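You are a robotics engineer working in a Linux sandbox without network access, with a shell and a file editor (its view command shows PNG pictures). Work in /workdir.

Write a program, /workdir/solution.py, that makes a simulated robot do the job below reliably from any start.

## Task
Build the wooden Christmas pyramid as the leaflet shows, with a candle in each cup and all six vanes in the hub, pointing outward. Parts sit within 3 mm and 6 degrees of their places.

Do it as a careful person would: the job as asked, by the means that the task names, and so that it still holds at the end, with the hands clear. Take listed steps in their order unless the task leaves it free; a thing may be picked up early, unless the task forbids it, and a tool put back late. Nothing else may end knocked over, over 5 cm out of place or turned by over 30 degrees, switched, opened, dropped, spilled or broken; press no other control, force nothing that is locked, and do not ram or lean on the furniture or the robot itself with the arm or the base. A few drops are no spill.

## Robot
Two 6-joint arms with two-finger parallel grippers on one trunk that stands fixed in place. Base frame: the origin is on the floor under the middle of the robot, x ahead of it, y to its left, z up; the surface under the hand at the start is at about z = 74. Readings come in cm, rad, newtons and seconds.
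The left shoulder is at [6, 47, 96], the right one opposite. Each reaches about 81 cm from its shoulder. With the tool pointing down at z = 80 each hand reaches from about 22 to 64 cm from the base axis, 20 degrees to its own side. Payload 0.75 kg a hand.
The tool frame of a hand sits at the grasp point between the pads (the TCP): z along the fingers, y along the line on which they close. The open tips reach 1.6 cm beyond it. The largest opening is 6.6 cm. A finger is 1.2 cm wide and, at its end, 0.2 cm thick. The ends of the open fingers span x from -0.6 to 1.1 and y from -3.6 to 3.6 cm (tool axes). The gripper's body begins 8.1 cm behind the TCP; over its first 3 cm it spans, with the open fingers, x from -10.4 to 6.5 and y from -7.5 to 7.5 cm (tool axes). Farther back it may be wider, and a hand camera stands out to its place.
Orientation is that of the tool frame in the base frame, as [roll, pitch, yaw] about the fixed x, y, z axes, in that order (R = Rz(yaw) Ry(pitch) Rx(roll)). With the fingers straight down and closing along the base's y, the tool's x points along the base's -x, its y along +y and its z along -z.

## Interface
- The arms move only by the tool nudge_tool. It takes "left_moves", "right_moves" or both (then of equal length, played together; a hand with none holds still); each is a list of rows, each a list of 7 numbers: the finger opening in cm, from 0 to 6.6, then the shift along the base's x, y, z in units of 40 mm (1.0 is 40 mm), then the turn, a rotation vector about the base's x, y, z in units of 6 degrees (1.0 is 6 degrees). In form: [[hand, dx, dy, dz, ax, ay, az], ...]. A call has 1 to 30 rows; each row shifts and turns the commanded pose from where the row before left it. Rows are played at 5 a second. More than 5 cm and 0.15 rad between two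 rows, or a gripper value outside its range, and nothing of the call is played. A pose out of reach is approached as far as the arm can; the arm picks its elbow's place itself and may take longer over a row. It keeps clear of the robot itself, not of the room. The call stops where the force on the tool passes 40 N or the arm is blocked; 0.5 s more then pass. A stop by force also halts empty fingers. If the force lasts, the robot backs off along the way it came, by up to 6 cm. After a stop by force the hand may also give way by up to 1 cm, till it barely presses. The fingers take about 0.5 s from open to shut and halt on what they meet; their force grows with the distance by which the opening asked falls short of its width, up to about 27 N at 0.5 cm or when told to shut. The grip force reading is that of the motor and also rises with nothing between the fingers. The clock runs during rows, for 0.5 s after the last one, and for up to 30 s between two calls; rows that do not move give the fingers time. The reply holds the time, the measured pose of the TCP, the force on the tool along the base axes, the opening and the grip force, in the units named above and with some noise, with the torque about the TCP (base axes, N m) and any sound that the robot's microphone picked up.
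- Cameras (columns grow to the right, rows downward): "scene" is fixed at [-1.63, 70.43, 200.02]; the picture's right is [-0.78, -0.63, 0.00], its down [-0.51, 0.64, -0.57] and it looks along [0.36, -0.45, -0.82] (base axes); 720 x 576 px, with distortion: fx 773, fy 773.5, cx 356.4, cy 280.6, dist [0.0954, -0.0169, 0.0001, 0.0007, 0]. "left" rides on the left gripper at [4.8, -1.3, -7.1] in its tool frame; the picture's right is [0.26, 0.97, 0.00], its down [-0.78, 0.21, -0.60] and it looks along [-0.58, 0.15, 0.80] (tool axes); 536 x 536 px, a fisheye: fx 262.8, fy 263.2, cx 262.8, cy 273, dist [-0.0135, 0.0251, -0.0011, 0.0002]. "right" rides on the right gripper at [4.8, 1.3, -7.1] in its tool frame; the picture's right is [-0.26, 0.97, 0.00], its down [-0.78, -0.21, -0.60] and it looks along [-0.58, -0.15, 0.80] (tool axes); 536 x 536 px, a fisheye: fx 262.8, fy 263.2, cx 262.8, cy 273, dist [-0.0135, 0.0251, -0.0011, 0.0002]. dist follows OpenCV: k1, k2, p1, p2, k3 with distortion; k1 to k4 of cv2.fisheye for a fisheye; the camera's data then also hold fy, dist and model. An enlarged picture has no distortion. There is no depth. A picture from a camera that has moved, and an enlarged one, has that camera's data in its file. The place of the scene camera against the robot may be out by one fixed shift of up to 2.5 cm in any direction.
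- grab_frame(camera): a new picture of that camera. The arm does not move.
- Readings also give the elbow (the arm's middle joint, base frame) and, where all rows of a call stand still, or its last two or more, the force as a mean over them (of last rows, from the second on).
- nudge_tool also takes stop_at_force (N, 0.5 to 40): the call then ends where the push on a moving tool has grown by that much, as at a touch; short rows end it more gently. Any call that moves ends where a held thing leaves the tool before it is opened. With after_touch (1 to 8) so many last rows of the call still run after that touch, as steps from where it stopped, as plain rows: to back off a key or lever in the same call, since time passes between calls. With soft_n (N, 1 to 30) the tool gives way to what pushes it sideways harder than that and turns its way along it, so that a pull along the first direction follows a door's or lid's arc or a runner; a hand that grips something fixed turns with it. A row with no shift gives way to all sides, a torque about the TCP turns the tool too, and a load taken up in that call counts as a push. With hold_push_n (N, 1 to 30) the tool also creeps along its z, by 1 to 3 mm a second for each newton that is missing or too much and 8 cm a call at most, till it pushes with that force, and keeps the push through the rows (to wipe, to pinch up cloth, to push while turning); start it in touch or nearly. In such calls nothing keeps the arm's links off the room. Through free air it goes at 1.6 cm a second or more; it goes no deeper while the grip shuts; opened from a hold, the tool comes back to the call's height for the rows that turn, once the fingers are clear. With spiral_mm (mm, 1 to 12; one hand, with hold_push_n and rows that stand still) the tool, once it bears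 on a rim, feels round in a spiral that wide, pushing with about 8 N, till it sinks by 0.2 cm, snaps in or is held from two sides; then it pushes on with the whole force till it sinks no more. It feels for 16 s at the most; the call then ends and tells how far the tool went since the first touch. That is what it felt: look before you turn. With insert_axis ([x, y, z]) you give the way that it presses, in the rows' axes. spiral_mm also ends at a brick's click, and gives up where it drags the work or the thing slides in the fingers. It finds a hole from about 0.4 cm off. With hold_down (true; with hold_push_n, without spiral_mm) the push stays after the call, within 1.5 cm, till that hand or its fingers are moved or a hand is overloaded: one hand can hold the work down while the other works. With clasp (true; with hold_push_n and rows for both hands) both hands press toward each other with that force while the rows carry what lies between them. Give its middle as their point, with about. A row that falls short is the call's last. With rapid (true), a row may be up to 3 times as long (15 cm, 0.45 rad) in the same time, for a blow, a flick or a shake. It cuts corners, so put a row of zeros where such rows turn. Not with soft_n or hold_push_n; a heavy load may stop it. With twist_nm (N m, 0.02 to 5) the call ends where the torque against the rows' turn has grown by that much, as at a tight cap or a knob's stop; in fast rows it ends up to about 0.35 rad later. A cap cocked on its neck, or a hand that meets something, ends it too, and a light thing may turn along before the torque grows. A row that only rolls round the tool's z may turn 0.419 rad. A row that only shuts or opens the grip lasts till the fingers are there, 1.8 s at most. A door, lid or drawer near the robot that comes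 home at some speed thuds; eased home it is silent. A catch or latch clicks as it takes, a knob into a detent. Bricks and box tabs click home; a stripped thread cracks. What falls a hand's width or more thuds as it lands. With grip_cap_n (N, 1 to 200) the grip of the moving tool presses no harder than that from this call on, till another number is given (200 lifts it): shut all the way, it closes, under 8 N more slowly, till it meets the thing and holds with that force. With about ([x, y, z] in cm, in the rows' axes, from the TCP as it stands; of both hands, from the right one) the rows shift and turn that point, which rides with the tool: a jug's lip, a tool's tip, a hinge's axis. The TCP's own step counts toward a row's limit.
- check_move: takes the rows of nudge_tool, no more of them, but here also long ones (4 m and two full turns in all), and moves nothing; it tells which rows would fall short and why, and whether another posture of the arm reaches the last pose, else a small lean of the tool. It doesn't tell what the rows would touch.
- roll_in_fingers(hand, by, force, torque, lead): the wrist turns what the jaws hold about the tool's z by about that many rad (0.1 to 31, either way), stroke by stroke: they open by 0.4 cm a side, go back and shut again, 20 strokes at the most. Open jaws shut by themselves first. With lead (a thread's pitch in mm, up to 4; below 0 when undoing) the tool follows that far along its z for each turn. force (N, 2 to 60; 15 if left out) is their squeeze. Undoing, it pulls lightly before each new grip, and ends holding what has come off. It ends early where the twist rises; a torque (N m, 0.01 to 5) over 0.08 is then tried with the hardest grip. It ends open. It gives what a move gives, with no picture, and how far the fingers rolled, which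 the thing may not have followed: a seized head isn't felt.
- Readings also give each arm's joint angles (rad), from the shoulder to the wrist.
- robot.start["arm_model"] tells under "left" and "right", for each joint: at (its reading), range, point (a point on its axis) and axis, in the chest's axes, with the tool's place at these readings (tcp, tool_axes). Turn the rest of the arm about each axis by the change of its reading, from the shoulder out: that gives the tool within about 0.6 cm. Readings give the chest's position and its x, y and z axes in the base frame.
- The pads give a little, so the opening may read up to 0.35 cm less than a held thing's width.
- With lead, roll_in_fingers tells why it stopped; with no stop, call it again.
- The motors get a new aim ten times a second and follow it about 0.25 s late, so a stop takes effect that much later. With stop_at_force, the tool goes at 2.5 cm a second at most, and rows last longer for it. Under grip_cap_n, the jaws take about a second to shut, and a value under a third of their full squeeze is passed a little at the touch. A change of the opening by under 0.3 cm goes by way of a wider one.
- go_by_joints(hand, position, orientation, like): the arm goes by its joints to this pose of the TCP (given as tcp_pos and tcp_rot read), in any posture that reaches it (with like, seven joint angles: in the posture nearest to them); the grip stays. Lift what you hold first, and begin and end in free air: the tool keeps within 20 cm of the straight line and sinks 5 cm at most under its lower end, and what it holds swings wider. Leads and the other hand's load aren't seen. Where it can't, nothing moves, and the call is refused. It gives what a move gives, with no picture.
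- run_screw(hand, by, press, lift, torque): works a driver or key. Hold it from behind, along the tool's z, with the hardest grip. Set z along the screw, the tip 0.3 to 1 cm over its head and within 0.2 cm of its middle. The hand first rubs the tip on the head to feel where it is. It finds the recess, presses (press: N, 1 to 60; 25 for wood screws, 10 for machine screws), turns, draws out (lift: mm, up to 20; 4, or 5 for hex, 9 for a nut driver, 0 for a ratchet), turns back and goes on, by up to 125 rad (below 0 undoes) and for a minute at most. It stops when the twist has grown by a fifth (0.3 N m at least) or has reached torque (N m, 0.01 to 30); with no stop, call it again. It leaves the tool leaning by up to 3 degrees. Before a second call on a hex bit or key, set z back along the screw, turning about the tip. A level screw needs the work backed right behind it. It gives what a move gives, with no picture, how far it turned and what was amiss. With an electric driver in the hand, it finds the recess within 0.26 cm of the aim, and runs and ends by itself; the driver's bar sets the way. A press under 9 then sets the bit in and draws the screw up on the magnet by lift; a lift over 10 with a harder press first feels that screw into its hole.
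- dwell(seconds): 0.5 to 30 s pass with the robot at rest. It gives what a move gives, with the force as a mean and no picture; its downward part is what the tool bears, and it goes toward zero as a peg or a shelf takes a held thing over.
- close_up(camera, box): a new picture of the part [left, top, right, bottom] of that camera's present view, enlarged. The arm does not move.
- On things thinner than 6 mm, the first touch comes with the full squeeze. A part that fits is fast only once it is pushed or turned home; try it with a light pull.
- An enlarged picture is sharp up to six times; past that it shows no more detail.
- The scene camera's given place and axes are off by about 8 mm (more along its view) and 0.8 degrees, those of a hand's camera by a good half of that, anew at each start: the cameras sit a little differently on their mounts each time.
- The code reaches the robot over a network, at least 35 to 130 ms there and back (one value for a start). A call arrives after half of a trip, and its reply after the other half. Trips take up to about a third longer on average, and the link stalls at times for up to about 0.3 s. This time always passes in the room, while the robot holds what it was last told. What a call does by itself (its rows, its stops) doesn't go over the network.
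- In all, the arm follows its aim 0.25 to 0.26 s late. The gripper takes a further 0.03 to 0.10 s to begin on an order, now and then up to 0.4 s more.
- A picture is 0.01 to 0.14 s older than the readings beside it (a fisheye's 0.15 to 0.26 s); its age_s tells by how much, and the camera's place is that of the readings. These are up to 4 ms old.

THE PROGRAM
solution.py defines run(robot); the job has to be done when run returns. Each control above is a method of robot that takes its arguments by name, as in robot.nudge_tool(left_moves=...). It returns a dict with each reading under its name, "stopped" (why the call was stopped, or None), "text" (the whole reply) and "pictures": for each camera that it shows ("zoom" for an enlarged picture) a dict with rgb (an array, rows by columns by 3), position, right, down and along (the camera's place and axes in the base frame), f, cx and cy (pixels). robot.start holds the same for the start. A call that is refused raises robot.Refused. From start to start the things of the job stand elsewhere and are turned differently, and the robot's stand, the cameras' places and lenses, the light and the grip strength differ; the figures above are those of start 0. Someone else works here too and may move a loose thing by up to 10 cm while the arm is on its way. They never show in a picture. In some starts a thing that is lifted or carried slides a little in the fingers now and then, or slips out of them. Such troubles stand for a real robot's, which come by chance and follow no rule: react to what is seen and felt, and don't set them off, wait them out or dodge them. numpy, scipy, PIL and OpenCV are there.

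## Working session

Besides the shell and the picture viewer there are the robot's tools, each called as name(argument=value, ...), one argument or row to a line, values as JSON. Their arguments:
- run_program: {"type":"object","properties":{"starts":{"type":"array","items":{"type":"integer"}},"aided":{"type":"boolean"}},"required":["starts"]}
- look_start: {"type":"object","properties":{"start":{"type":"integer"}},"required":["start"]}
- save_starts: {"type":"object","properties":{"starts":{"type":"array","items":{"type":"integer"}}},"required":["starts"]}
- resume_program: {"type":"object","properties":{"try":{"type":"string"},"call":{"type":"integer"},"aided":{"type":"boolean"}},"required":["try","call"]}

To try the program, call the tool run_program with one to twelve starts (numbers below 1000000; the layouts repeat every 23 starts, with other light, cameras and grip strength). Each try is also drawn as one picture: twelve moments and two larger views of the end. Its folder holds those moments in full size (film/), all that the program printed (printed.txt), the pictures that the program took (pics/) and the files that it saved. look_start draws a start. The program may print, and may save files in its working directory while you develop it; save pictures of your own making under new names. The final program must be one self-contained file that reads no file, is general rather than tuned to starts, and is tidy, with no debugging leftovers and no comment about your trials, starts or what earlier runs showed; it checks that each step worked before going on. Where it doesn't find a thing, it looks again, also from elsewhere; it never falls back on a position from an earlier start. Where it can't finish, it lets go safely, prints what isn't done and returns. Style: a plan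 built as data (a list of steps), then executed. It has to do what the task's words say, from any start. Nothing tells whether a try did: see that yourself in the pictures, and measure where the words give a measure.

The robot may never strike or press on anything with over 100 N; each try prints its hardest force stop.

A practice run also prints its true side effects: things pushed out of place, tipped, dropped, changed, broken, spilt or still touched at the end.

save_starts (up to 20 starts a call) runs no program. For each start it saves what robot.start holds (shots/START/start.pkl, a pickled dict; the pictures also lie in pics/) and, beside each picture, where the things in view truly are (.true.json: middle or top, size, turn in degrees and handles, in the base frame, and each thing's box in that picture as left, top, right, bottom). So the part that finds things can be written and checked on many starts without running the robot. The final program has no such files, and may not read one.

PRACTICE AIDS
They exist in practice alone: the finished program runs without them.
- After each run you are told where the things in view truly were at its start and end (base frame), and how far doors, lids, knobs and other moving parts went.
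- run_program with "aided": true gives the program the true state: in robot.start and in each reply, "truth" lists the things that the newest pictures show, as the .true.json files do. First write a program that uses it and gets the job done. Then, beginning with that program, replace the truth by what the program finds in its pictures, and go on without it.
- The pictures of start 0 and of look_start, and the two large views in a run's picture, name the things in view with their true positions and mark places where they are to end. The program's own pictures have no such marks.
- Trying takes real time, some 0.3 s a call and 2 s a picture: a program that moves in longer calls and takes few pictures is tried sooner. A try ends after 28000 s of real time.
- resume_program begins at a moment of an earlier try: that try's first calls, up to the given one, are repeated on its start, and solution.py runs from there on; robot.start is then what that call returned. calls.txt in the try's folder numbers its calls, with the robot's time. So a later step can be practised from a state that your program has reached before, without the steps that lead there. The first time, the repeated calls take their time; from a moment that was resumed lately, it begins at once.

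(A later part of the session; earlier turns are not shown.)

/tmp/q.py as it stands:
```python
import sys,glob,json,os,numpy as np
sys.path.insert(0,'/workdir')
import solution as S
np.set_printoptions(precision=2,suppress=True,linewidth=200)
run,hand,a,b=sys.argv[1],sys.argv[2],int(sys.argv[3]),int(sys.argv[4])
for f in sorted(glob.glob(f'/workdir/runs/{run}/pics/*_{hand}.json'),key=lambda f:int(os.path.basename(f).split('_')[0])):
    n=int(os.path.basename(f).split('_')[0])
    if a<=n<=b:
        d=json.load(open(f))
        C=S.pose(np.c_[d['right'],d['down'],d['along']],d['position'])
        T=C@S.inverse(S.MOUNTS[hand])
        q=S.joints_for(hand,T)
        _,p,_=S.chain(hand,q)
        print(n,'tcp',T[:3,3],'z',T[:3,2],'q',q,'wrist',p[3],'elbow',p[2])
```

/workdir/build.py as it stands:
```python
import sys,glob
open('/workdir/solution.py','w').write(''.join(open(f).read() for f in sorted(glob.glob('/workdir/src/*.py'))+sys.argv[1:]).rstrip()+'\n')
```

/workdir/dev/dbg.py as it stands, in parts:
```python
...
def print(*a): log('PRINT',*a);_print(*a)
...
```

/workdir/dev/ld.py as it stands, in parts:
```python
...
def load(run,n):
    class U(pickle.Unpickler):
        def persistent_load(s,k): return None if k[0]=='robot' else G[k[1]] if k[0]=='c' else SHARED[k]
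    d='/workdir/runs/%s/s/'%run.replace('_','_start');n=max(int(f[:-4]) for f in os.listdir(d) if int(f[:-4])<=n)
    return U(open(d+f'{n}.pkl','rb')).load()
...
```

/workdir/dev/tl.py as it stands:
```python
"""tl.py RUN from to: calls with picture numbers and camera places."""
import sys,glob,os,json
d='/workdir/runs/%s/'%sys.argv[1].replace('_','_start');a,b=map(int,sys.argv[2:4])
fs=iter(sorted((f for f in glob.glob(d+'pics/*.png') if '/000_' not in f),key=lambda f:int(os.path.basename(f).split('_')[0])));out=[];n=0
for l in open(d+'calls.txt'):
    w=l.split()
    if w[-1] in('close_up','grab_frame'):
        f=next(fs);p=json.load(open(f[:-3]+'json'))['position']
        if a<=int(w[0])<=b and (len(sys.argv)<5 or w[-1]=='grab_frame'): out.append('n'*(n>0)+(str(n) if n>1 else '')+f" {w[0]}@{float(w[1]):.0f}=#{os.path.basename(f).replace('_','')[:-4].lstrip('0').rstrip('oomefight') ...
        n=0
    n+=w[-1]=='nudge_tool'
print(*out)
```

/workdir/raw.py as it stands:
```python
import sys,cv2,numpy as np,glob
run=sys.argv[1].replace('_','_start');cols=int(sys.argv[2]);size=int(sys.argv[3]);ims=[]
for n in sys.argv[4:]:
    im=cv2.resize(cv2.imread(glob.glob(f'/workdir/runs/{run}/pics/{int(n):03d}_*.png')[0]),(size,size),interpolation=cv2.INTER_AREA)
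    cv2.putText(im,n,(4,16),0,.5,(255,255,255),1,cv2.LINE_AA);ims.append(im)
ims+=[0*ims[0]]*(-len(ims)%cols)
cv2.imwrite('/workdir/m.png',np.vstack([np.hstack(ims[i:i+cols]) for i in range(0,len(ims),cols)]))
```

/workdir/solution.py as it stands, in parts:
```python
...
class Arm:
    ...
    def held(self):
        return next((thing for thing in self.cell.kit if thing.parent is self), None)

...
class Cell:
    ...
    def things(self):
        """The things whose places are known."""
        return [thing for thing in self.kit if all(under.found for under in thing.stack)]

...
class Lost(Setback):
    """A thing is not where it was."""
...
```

View /workdir/runs/051_start463/film.png

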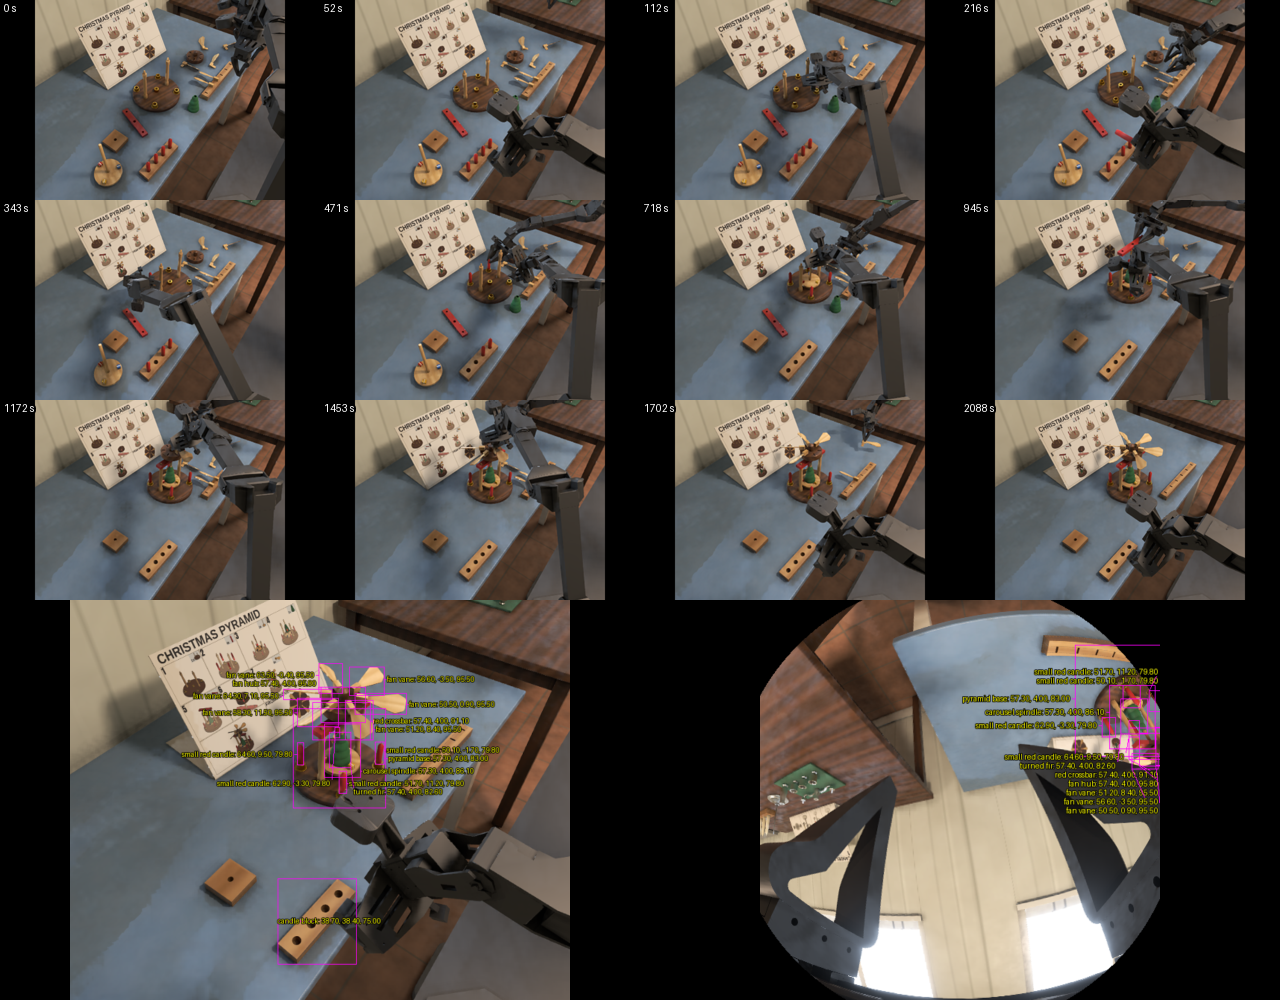

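```bash
cd /workdir; python3 dev/tl.py 051_463 40 150; echo; python3 dev/tl.py 051_500 40 130
```

```text
n 40@67=#50r(29,-37,109) n2 44@101=#56z(44,12,97)  46@102=#58l(44,12,97) n 49@106=#62z(44,12,88) n 52@108=#65z(45,11,86) n9 63@128=#79z(41,14,88) n2 67@141=#84z(41,57,95)  69@143=#86l(41,57,95) n 72@146=#90z(41,49,90) n 75@149=#93z(41,47,89) n3 80@156=#99z(41,45,92) n2 84@168=#104z(64,28,99) n 87@175=#107z(33,-0,98) n 90@178=#111l(64,28,99)  92@179=#113r(33,-0,98) n3 97@225=#119z(49,1,99)  99@226=#121r(49,1,99) n 102@230=#125z(49,1,90) n 105@232=#128z(50,2,88) n9 116@252=#140z(49,-6,89) n4 122@269=#147z(61,21,99)  124@270=#149l(61,21,99) n5 131@284=#157z(64,15,93)  133@285=#159z(38,4,85) n2 137@288=#164z(64,15,93)  139@290=#166z(38,4,85)

n 40@65=#50r(29,-38,109) n2 44@98=#56z(42,6,93)  46@99=#58l(42,6,93) n 49@103=#62z(43,6,84) n 52@105=#65z(44,5,82) n12 66@132=#83z(35,1,84) n2 70@142=#88z(41,47,100)  72@144=#90l(41,47,99) n 75@147=#94z(41,47,91) n 78@150=#97z(41,45,90) n3 83@156=#103z(41,43,92) n2 87@166=#108z(59,12,102)  89@167=#110l(59,12,102) n2 93@177=#115z(59,12,93)  95@178=#117z(38,-1,84) n 98@180=#120z(59,12,92)  100@182=#122z(38,-1,84) n16 118@202=#142z(57,16,92)  120@203=#144z(38,-1,84) n3 125@221=#150z(35,41,102)  127@222=#153l(35,41,102) n 130@226=#156z(35,41,93)
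```

```bash
cd /workdir; python3 raw.py 051_463 4 330 58 79 104 107 111 113 121 140; cp m.png m1.png; python3 raw.py 051_500 4 330 58 65 83 110; python3 -c "
import cv2,numpy as np
cv2.imwrite('m.png',np.vstack([cv2.imread('m1.png'),cv2.imread('m.png')]))"
```

```text
(no output)
```

View /workdir/m.png

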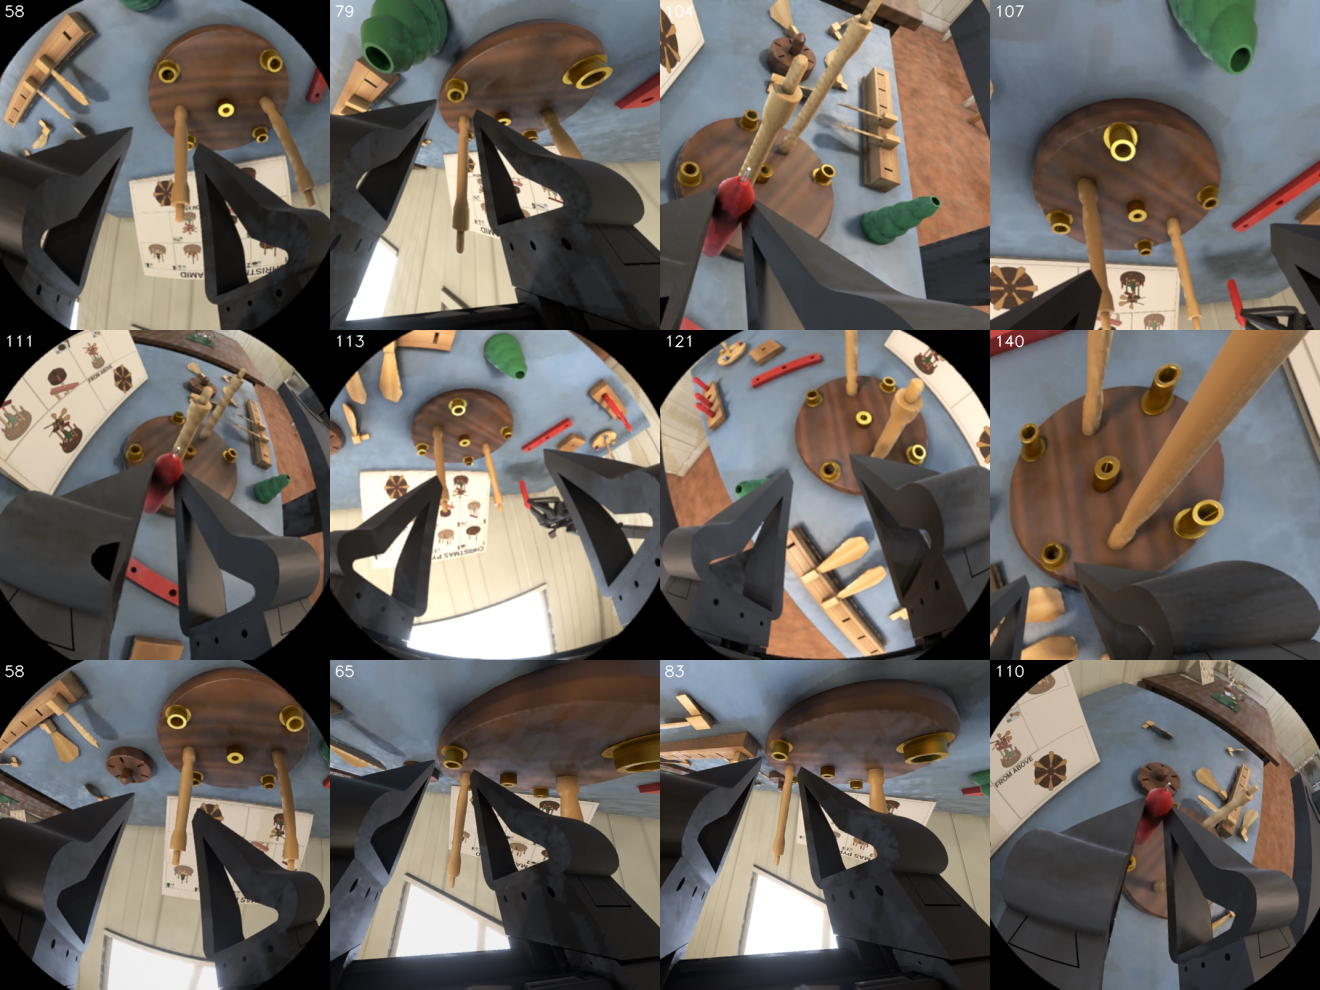

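```bash
cd /workdir; cat > dev/alarm.py <<'EOF'
"""alarm.py RUNPREFIX: second looks that cleared an alarm (close-up A, close-up B elsewhere, wide at A's place, then no wide of B)."""
import sys,glob,os,json,numpy as np
for d in sorted(glob.glob('/workdir/runs/%s*/'%sys.argv[1])):
    fs=sorted((f for f in glob.glob(d+'pics/*.png') if '/000_' not in f),key=lambda f:int(os.path.basename(f).split('_')[0]))
    P=[(os.path.basename(f)[:-4],np.array(json.load(open(f[:-3]+'json'))['position'])) for f in fs]
    for a,b,c,e in zip(P,P[1:],P[2:],P[3:]):
        if 'zoom' in a[0] and 'zoom' in b[0] and 'zoom' not in c[0] and np.linalg.norm(a[1]-c[1])<1 and np.linalg.norm(a[1]-b[1])>8:
            print(d[-4:-1],a[0],b[0],c[0],e[0],'cleared' if 'zoom' in e[0] else 'confirmed')
EOF
python3 dev/alarm.py 051; python3 dev/tl.py 051_505 40 1300 w; echo;  python3 dev/tl.py 051_508 40 1000 w
```

```text
463 104_zoom 107_zoom 111_left 113_right confirmed
n 40@67=#50r(30,-38,109)  46@92=#58l(31,17,100)  64@119=#80l(59,10,103)  100@174=#122l(28,29,102) n 114@193=#138l(33,10,91)  135@225=#161r(40,1,100)  155@250=#183r(57,-13,103)  193@303=#224l(27,20,101)  210@323=#243l(40,12,102)  260@386=#296l(39,28,98)  279@410=#316l(37,1,99)  315@460=#354l(40,12,107)  331@481=#371l(44,5,121) n3 343@498=#384l(49,3,117)  345@500=#386r(44,-19,88)  398@576=#442l(47,47,101)  415@602=#459l(41,3,120)  467@678=#513l(55,34,88)  493@716=#540r(33,-30,118)  516@747=#564r(49,-16,109)  567@810=#617r(52,-24,93)  585@834=#635r(41,-7,113)  623@890=#675r(49,-34,95)  648@929=#700l(35,-9,104)  670@961=#723l(40,12,113)  722@1041=#777r(56,-18,94)  752@1082=#807l(33,-10,109)  773@1112=#829l(39,11,114)  806@1163=#863l(38,9,96)  835@1216=#892r(50,-30,114)  859@1249=#917r(44,-6,116)  894@1303=#953l(46,12,111)  913@1340=#972r(36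,-8,112)  929@1364=#989r(23,-13,94) n 947@1389=#1007r(48,-41,86)  980@1437=#1041l(29,-7,107)  1002@1475=#1063l(40,11,113)  1058@1559=#1120r(28,-56,97)  1086@1602=#1149l(28,-5,107)  1111@1639=#1174l(40,10,114)  1146@1686=#1210r(36,-6,112)  1162@1714=#1226r(33,-35,100) n 1179@1735=#1243r(42,-31,85)  1198@1760=#1262r(47,-51,93)  1219@1798=#1284l(34,40,103)  1242@1832=#1307l(40,10,114)

n 40@71=#51r(29,-38,109)  46@101=#59l(48,20,99)  67@131=#84l(45,58,96)  85@154=#105l(58,24,97)  119@204=#143l(45,40,102)  136@226=#162l(61,29,102)  173@280=#203l(36,38,101)  189@300=#220l(42,13,101)  226@351=#260l(36,34,101)  245@373=#280l(41,26,102)  294@436=#332l(48,58,110)  310@459=#349l(44,24,123)  367@531=#408l(51,42,98) n3 384@554=#426l(50,39,97) n 387@561=#429l(41,15,91) n2 391@572=#434l(61,50,90) n 394@577=#437l(44,49,84) n 397@594=#440l(39,32,96) n 400@601=#444l(60,44,92) n 403@609=#447l(44,19,98) n2 407@619=#451l(37,47,89)  412@637=#457l(52,30,98)  432@673=#478r(46,-19,116)  459@716=#506l(45,18,98) n3 481@751=#529l(47,49,80)  501@778=#549l(54,52,98)  520@807=#569l(44,14,120)  564@876=#615l(69,36,89) n9 578@901=#629l(60,26,95) n 581@908=#632l(65,52,90) n2 585@918=#636l(48,46,89) n 588@926=#640l(63,24,102)  593@938=#645l(64,43,96) n 613@964=#665l(54,42,88)  629@993=#682r(36,-15,117)  654@1031=#708l(43,4,110)  676@1063=#730l(55,22,116)  728@1128=#783r(58,-19,93) n 744@1150=#800r(39,-5,85)  763@1181=#819l(42,3,94)  779@1202=#835l(48,24,114)  818@1265=#875l(40,10,97) n2 837@1300=#895l(36,7,88)  857@1326=#915l(29,9,94) n9 871@1351=#930l(32,-2,94) n2 875@1360=#934l(41,19,96) n 878@1365=#937l(27,17,90) n2 882@1379=#941l(45,34,89)  889@1400=#948r(33,5,94)  912@1434=#972l(37,-2,115)  935@1467=#995l(52,20,118)  971@1522=#1032r(38,-28,93)  994@1561=#1055l(37,-1,107)
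```

```bash
cd /workdir; python3 dev/tl.py 051_505 310 400; sed -n 326,350p runs/051_start505/calls.txt | tr '\n' ';'; echo; python3 dev/tl.py 051_508 360 412;python3 dev/tl.py 051_508 560 625
```

```text
n2 313@458=#352z(40,12,107)  315@460=#354l(40,12,107) n 318@463=#357z(43,16,99) n 321@466=#360z(44,17,97) n3 326@473=#366z(44,19,99) n 329@480=#369z(44,5,121)  331@481=#371l(44,5,121) n3 336@492=#376z(49,3,114)  338@493=#379z(44,-19,88) n3 343@498=#384l(49,3,117)  345@500=#386r(44,-19,88) n3 350@514=#391z(49,3,114)  352@515=#393z(42,-24,88) n 355@517=#396z(49,3,113)  357@518=#398z(42,-24,88) n8 367@531=#409z(49,3,101)  369@532=#411z(42,-24,88) n 372@535=#414z(49,3,100)  374@536=#416z(42,-24,88) n13 389@554=#432z(46,4,101)  391@555=#434z(42,-24,88) n3 396@575=#439z(47,47,101)  398@576=#442l(47,47,101)
326 472.7 s close_up;327 478.8 s nudge_tool;328 479.9 s dwell;329 480.0 s close_up;330 481.1 s dwell;331 481.2 s grab_frame;332 483.7 s nudge_tool;333 489.6 s nudge_tool;334 490.6 s nudge_tool;335 491.7 s dwell;336 491.8 s close_up;337 492.9 s dwell;338 493.0 s close_up;339 494.0 s nudge_tool;340 495.2 s nudge_tool;341 497.2 s nudge_tool;342 498.3 s dwell;343 498.4 s grab_frame;344 499.4 s dwell;345 499.5 s grab_frame;346 505.4 s nudge_tool;347 507.2 s nudge_tool;348 512.6 s nudge_tool;349 513.7 s dwell;350 513.8 s close_up;
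 361@518=#402z(48,-4,84) n2 365@530=#406z(51,42,98)  367@531=#408l(51,42,98) n 370@534=#411z(51,42,89) n 373@537=#415z(52,41,87) n4 379@545=#421z(53,40,89) n3 384@554=#426l(50,39,97) n 387@561=#429l(41,15,91) n2 391@572=#434l(61,50,90) n 394@577=#437l(44,49,84) n 397@594=#440l(39,32,96) n 400@601=#444l(60,44,92) n 403@609=#447l(44,19,98) n2 407@619=#451l(37,47,89) n 410@636=#455z(52,30,98)  412@637=#457l(52,30,98)
n4 562@874=#613z(69,36,89)  564@876=#615l(69,36,89) n 567@880=#618z(69,36,80) n9 578@901=#629l(60,26,95) n 581@908=#632l(65,52,90) n2 585@918=#636l(48,46,89) n 588@926=#640l(63,24,102) n 591@936=#643z(64,43,96)  593@938=#645l(64,43,96) n 596@942=#648z(67,40,88) n 599@944=#651z(67,39,86) n9 610@958=#662z(68,38,87) n 613@964=#665l(54,42,88)  615@966=#667z(54,42,88) n7 624@985=#677z(45,-2,106)
```

```bash
cd /workdir; python3 raw.py 051_505 4 330 376 379 384 386 391 393 396 398; cp m.png m1.png; python3 raw.py 051_508 4 330 415 421 426 429 455 457 549 629; python3 -c "
import cv2,numpy as np
cv2.imwrite('m.png',np.vstack([cv2.imread('m1.png'),cv2.imread('m.png')]))"; python3 /tmp/q.py 051_start505 left 369 400; python3 dev/tl.py 051_508 410 700
```

```text
371 tcp [ 44.84   2.94 112.66] z [ 0.67 -0.22 -0.71] q [ 1.    0.43  0.95 -0.51  1.17 -2.36] wrist [ 31.46   7.25 126.84] elbow [ 15.6   32.01 120.87]
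384 tcp [ 50.34   1.09 108.8 ] z [ 0.68 -0.22 -0.7 ] q [ 0.93  0.62  0.75 -0.48  1.13 -2.42] wrist [ 36.81   5.42 122.84] elbow [ 19.3   29.05 116.89]
n 410@636=#455z(52,30,98)  412@637=#457l(52,30,98) n 415@641=#460z(50,29,89) n 418@643=#463z(50,29,87) n3 423@650=#468z(49,29,88) n2 427@665=#472z(42,-8,102) n 430@672=#476z(46,-19,116)  432@673=#478r(46,-19,116) n 435@677=#481z(46,-18,108) n 438@679=#484z(46,-17,106) n7 447@690=#493z(38,-7,104)  449@692=#495z(46,-15,104) n3 454@708=#501z(39,-6,102) n 457@715=#504z(45,18,98)  459@716=#506l(45,18,98) n 462@720=#509z(45,11,92) n 465@723=#512z(45,9,91) n7 474@734=#521z(37,-7,106)  476@736=#523z(44,7,91) n3 481@751=#529l(47,49,80)  483@753=#531z(47,49,80) n10 495@768=#543z(47,53,79) n2 499@777=#547z(54,52,98)  501@778=#549l(54,52,98) n 504@782=#552z(52,46,92) n 507@785=#555z(51,44,90) n5 514@794=#563z(51,42,92) n2 518@806=#567z(44,14,120)  520@807=#569l(44,14,120) n4 526@820=#575z(50,17,114)  528@821=#577z(57,-10,101) n 531@823=#580z(51,17,113)  533@825=#582z(57,-10,101) n19 554@855=#604z(48,16,98)  556@856=#606z(57,-10,101) n4 562@874=#613z(69,36,89)  564@876=#615l(69,36,89) n 567@880=#618z(69,36,80) n9 578@901=#629l(60,26,95) n 581@908=#632l(65,52,90) n2 585@918=#636l(48,46,89) n 588@926=#640l(63,24,102) n 591@936=#643z(64,43,96)  593@938=#645l(64,43,96) n 596@942=#648z(67,40,88) n 599@944=#651z(67,39,86) n9 610@958=#662z(68,38,87) n 613@964=#665l(54,42,88)  615@966=#667z(54,42,88) n7 624@985=#677z(45,-2,106) n 627@991=#680z(36,-15,117)  629@993=#682r(36,-15,117) n 632@996=#685z(36,-15,108) n 635@999=#688z(37,-15,106) n6 643@1009=#696z(45,2,108)  645@1011=#698z(38,-15,104) n2 649@1022=#702z(45,-21,108) n 652@1030=#706z(43,4,110)  654@1031=#708l(43,4,110) n 657@1035=#711z(45,-4,105) n 660@1037=#714z(45,-6,104) n6 668@1048=#722z(45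,-21,112)  670@1049=#724z(46,-8,103) n2 674@1062=#728z(55,22,116)  676@1063=#730l(55,22,116) n3 681@1075=#735z(55,19,107)  683@1076=#737z(39,4,96) n 686@1078=#740z(55,19,107)  688@1080=#742z(39,4,96) n6 696@1088=#751z(55,19,104)  698@1089=#753z(39,4,96)
```

View /workdir/m.png

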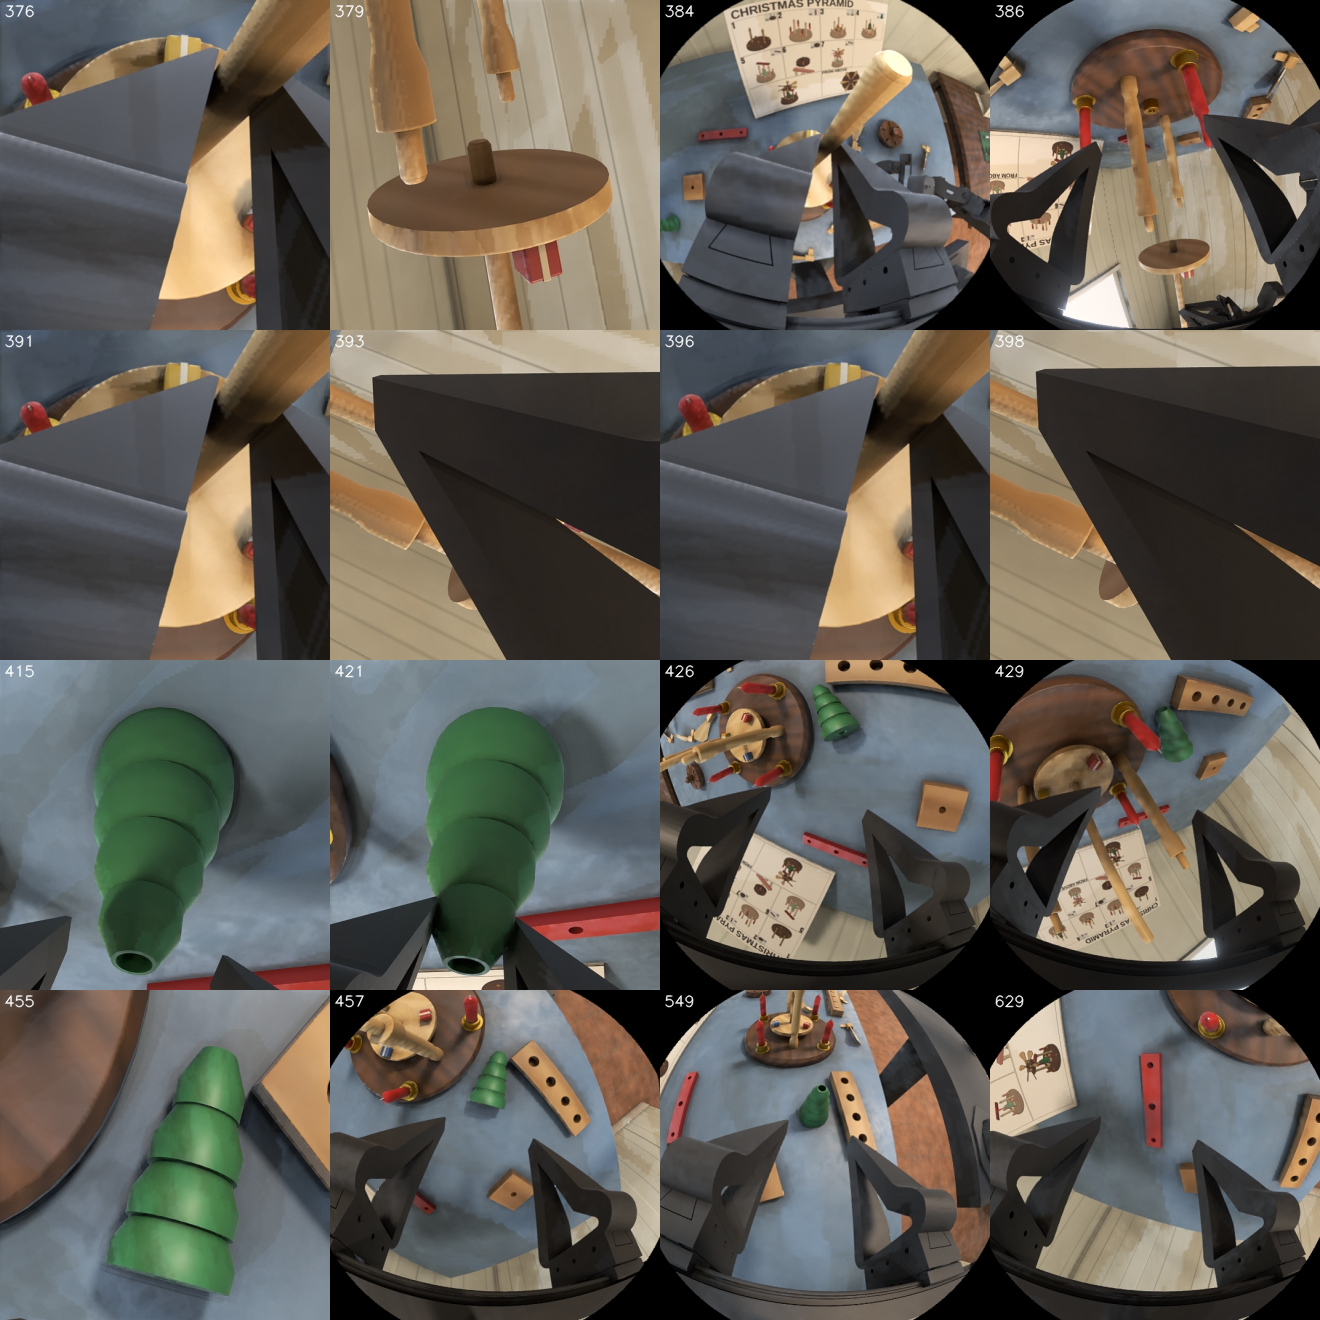

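```bash
cd /workdir; cp bak/solution_051.py solution.py; cat >> solution.py <<'EOF'


_sight = sight


def sight(arms, things, points=None, jolt=1.0):
    if jolt == 2.0 and len(arms) == 1 and arms[0].held and things[0] is not arms[0].held:
        print("test alarm", arms[0].held.kind)
        raise Lost(things[0])
    return _sight(arms, things, points, jolt)
EOF
python3 -c "
import importlib.util,sys
s=importlib.util.spec_from_file_location('s','solution.py');m=importlib.util.module_from_spec(s);s.loader.exec_module(m);print(m.run,m.sight)"; python3 raw.py 051_508 4 330 651 662 665 667
```

```text
<function run at 0x7f3b378de700> <function sight at 0x7f3b378de7a0>
```

View /workdir/m.png

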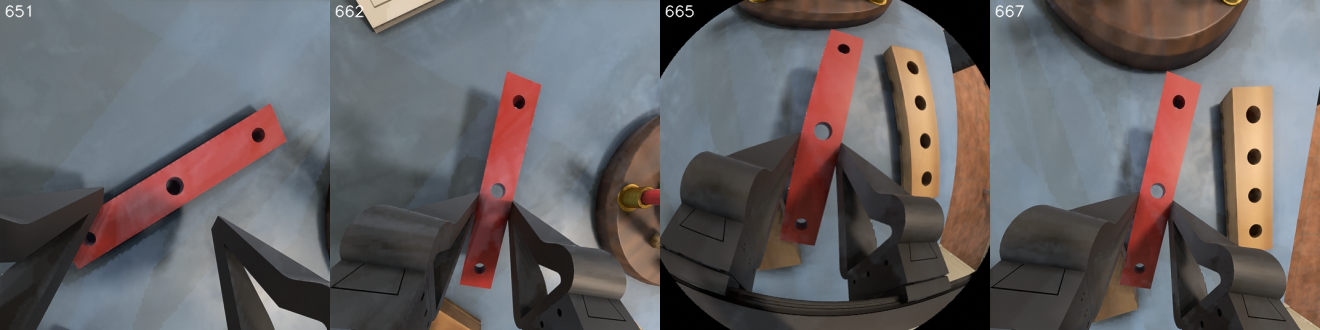

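run_program(
  starts=[463,511],
)

```text
start 463: the program ran to its end; ended at 2070 s after 1335 calls; force stops 0; side effects: none; picture: runs/052_start463/film.png
truly, at the start (base frame, cm): pyramid base middle [59.5, 11.7, 83.0], turned -103.0 degrees; small red candle middle [39.1, 44.3, 78.1], turned -95.0 degrees; small red candle middle [38.8, 40.3, 78.1], turned -95.0 degrees; small red candle middle [38.5, 36.3, 78.1], turned -95.0 degrees; small red candle middle [38.2, 32.3, 78.1], turned -95.0 degrees; carousel spindle middle [49.9, 52.9, 83.9], turned -22.0 degrees; turned fir middle [41.2, 9.0, 78.0], turned -88.0 degrees; red crossbar middle [57.0, 30.5, 74.6], turned -18.0 degrees; fan hub middle [58.3, -21.9, 76.6], turned -70.0 degrees; fan vane middle [56.2, -13.3, 75.0], turned 174.0 degrees; fan vane middle [44.5, -5.6, 76.6], turned 0.0 degrees; fan vane middle [44.4, -10.6, 76.6], turned 0.0 degrees; fan vane middle [48.2, -25.4, 75.0], turned -83.0 degrees; fan vane middle [60.7, -35.7, 75.0], turned -52.0 degrees; fan vane middle [47.0, -43.7, 75.0], turned -124.0 degrees; vane block middle [40.2, -13.1, 75.3], turned -90.0 degrees
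truly, at the end (base frame, cm): pyramid base middle [56.0, 11.8, 83.0], turned -112.0 degrees; small red candle middle [59.6, 3.4, 79.8], turned 157.0 degrees; small red candle middle [64.6, 15.4, 79.8], turned -84.0 degrees; small red candle middle [52.5, 20.3, 79.8], turned -70.0 degrees; small red candle middle [47.6, 8.3, 79.8], turned -85.0 degrees; carousel spindle middle [56.0, 11.8, 86.1], turned 67.0 degrees; turned fir middle [56.0, 11.8, 82.6], turned -37.0 degrees; red crossbar middle [56.1, 11.9, 91.1], turned -112.0 degrees; fan hub middle [56.0, 11.8, 95.8], turned 92.0 degrees; fan vane middle [55.8, 19.4, 95.5], turned 91.0 degrees; fan vane middle [49.3, 15.3, 95.5], turned 152.0 degrees; fan vane middle [49.5, 7.9, 95.5], turned -150.0 degrees; fan vane middle [62.4, 15.8, 95.5], turned 32.0 degrees; fan vane middle [62.7, 8.3, 95.5], turned -28.0 degrees; fan vane middle [56.3, 4.2, 95.5], turned -88.0 degrees; candle block middle [38.8, 38.4, 75.0], turned -94.0 degrees
test alarm candle
test alarm candle
test alarm candle
test alarm candle
test alarm spindle
test alarm fir
test alarm crossbar
test alarm hub
test alarm vane
test alarm vane
test alarm vane
test alarm vane
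test alarm vane
test alarm vane
The pyramid is built.

start 511: the program ran to its end; ended at 1960 s after 1256 calls; force stops 0; side effects: none; picture: runs/052_start511/film.png
truly, at the start (base frame, cm): pyramid base middle [54.5, 0.4, 83.0], turned 19.0 degrees; small red candle middle [34.6, 28.9, 78.1], turned -84.0 degrees; small red candle middle [35.0, 25.0, 78.1], turned -84.0 degrees; small red candle middle [35.4, 21.0, 78.1], turned -84.0 degrees; small red candle middle [35.9, 17.0, 78.1], turned -84.0 degrees; carousel spindle middle [49.2, 41.6, 83.9], turned 66.0 degrees; turned fir middle [55.5, 20.8, 78.0], turned 65.0 degrees; red crossbar middle [70.9, 22.7, 74.6], turned -8.0 degrees; fan hub middle [46.5, -22.9, 76.6], turned 96.0 degrees; fan vane middle [33.3, -4.3, 75.0], turned 46.0 degrees; fan vane middle [59.8, -32.2, 75.0], turned -105.0 degrees; fan vane middle [31.6, -40.2, 75.0], turned -112.0 degrees; fan vane middle [41.2, -31.5, 76.6], turned 0.0 degrees; fan vane middle [31.1, -26.7, 75.0], turned 75.0 degrees; fan vane middle [57.7, -42.9, 75.0], turned -23.0 degrees; candle block middle [35.2, 23.0, 75.0], turned -84.0 degrees
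truly, at the end (base frame, cm): pyramid base middle [54.5, 0.4, 83.0], turned 19.0 degrees; small red candle middle [46.2, 4.5, 79.8], turned -131.0 degrees; small red candle middle [62.8, -3.6, 79.8], turned -161.0 degrees; small red candle middle [50.5, -7.8, 79.8], turned -65.0 degrees; small red candle middle [58.6, 8.7, 79.8], turned -165.0 degrees; carousel spindle middle [54.5, 0.4, 86.1], turned 127.0 degrees; turned fir middle [54.5, 0.5, 82.6], turned 120.0 degrees; red crossbar middle [54.6, 0.4, 91.1], turned -161.0 degrees; fan hub middle [54.5, 0.5, 95.8], turned -49.0 degrees; fan vane middle [57.0, 7.6, 95.5], turned 71.0 degrees; fan vane middle [59.4, -5.3, 95.5], turned -49.0 degrees; fan vane middle [47.0, -0.9, 95.5], turned -170.0 degrees; fan vane middle [49.6, 6.2, 95.5], turned 130.0 degrees; fan vane middle [52.1, -6.7, 95.5], turned -107.0 degrees; fan vane middle [61.9, 1.9, 95.5], turned 10.0 degrees; vane block middle [37.0, -29.2, 75.3], turned -89.0 degrees
test alarm candle
test alarm candle
test alarm candle
test alarm candle
test alarm spindle
test alarm fir
test alarm crossbar
test alarm hub
test alarm vane
test alarm vane
test alarm vane
test alarm vane
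test alarm vane
test alarm vane
The pyramid is built.
```

```bash
cd /workdir; python3 build.py; md5sum solution.py bak/solution_051.py; grep -c "test alarm" solution.py; tail -15 solution.py; python3 -c "print([s%23 for s in range(500,511)],[s%23 for s in list(range(512,523))+[534]])"
```

```text
99f6a8cced1318029f686332112eb848  solution.py
99f6a8cced1318029f686332112eb848  bak/solution_051.py
0
    print("Not done: " + ", ".join(faults) if faults else "The pyramid is built.")


def run(robot):
    cell = Cell(robot)
    try:
        for _ in range(3):
            with suppress(Setback):
                survey(cell)
            if cell.things:
                build(cell)
                break
    finally:
        withdraw(cell)
        report(cell)
[17, 18, 19, 20, 21, 22, 0, 1, 2, 3, 4] [6, 7, 8, 9, 10, 11, 12, 13, 14, 15, 16, 5]
```

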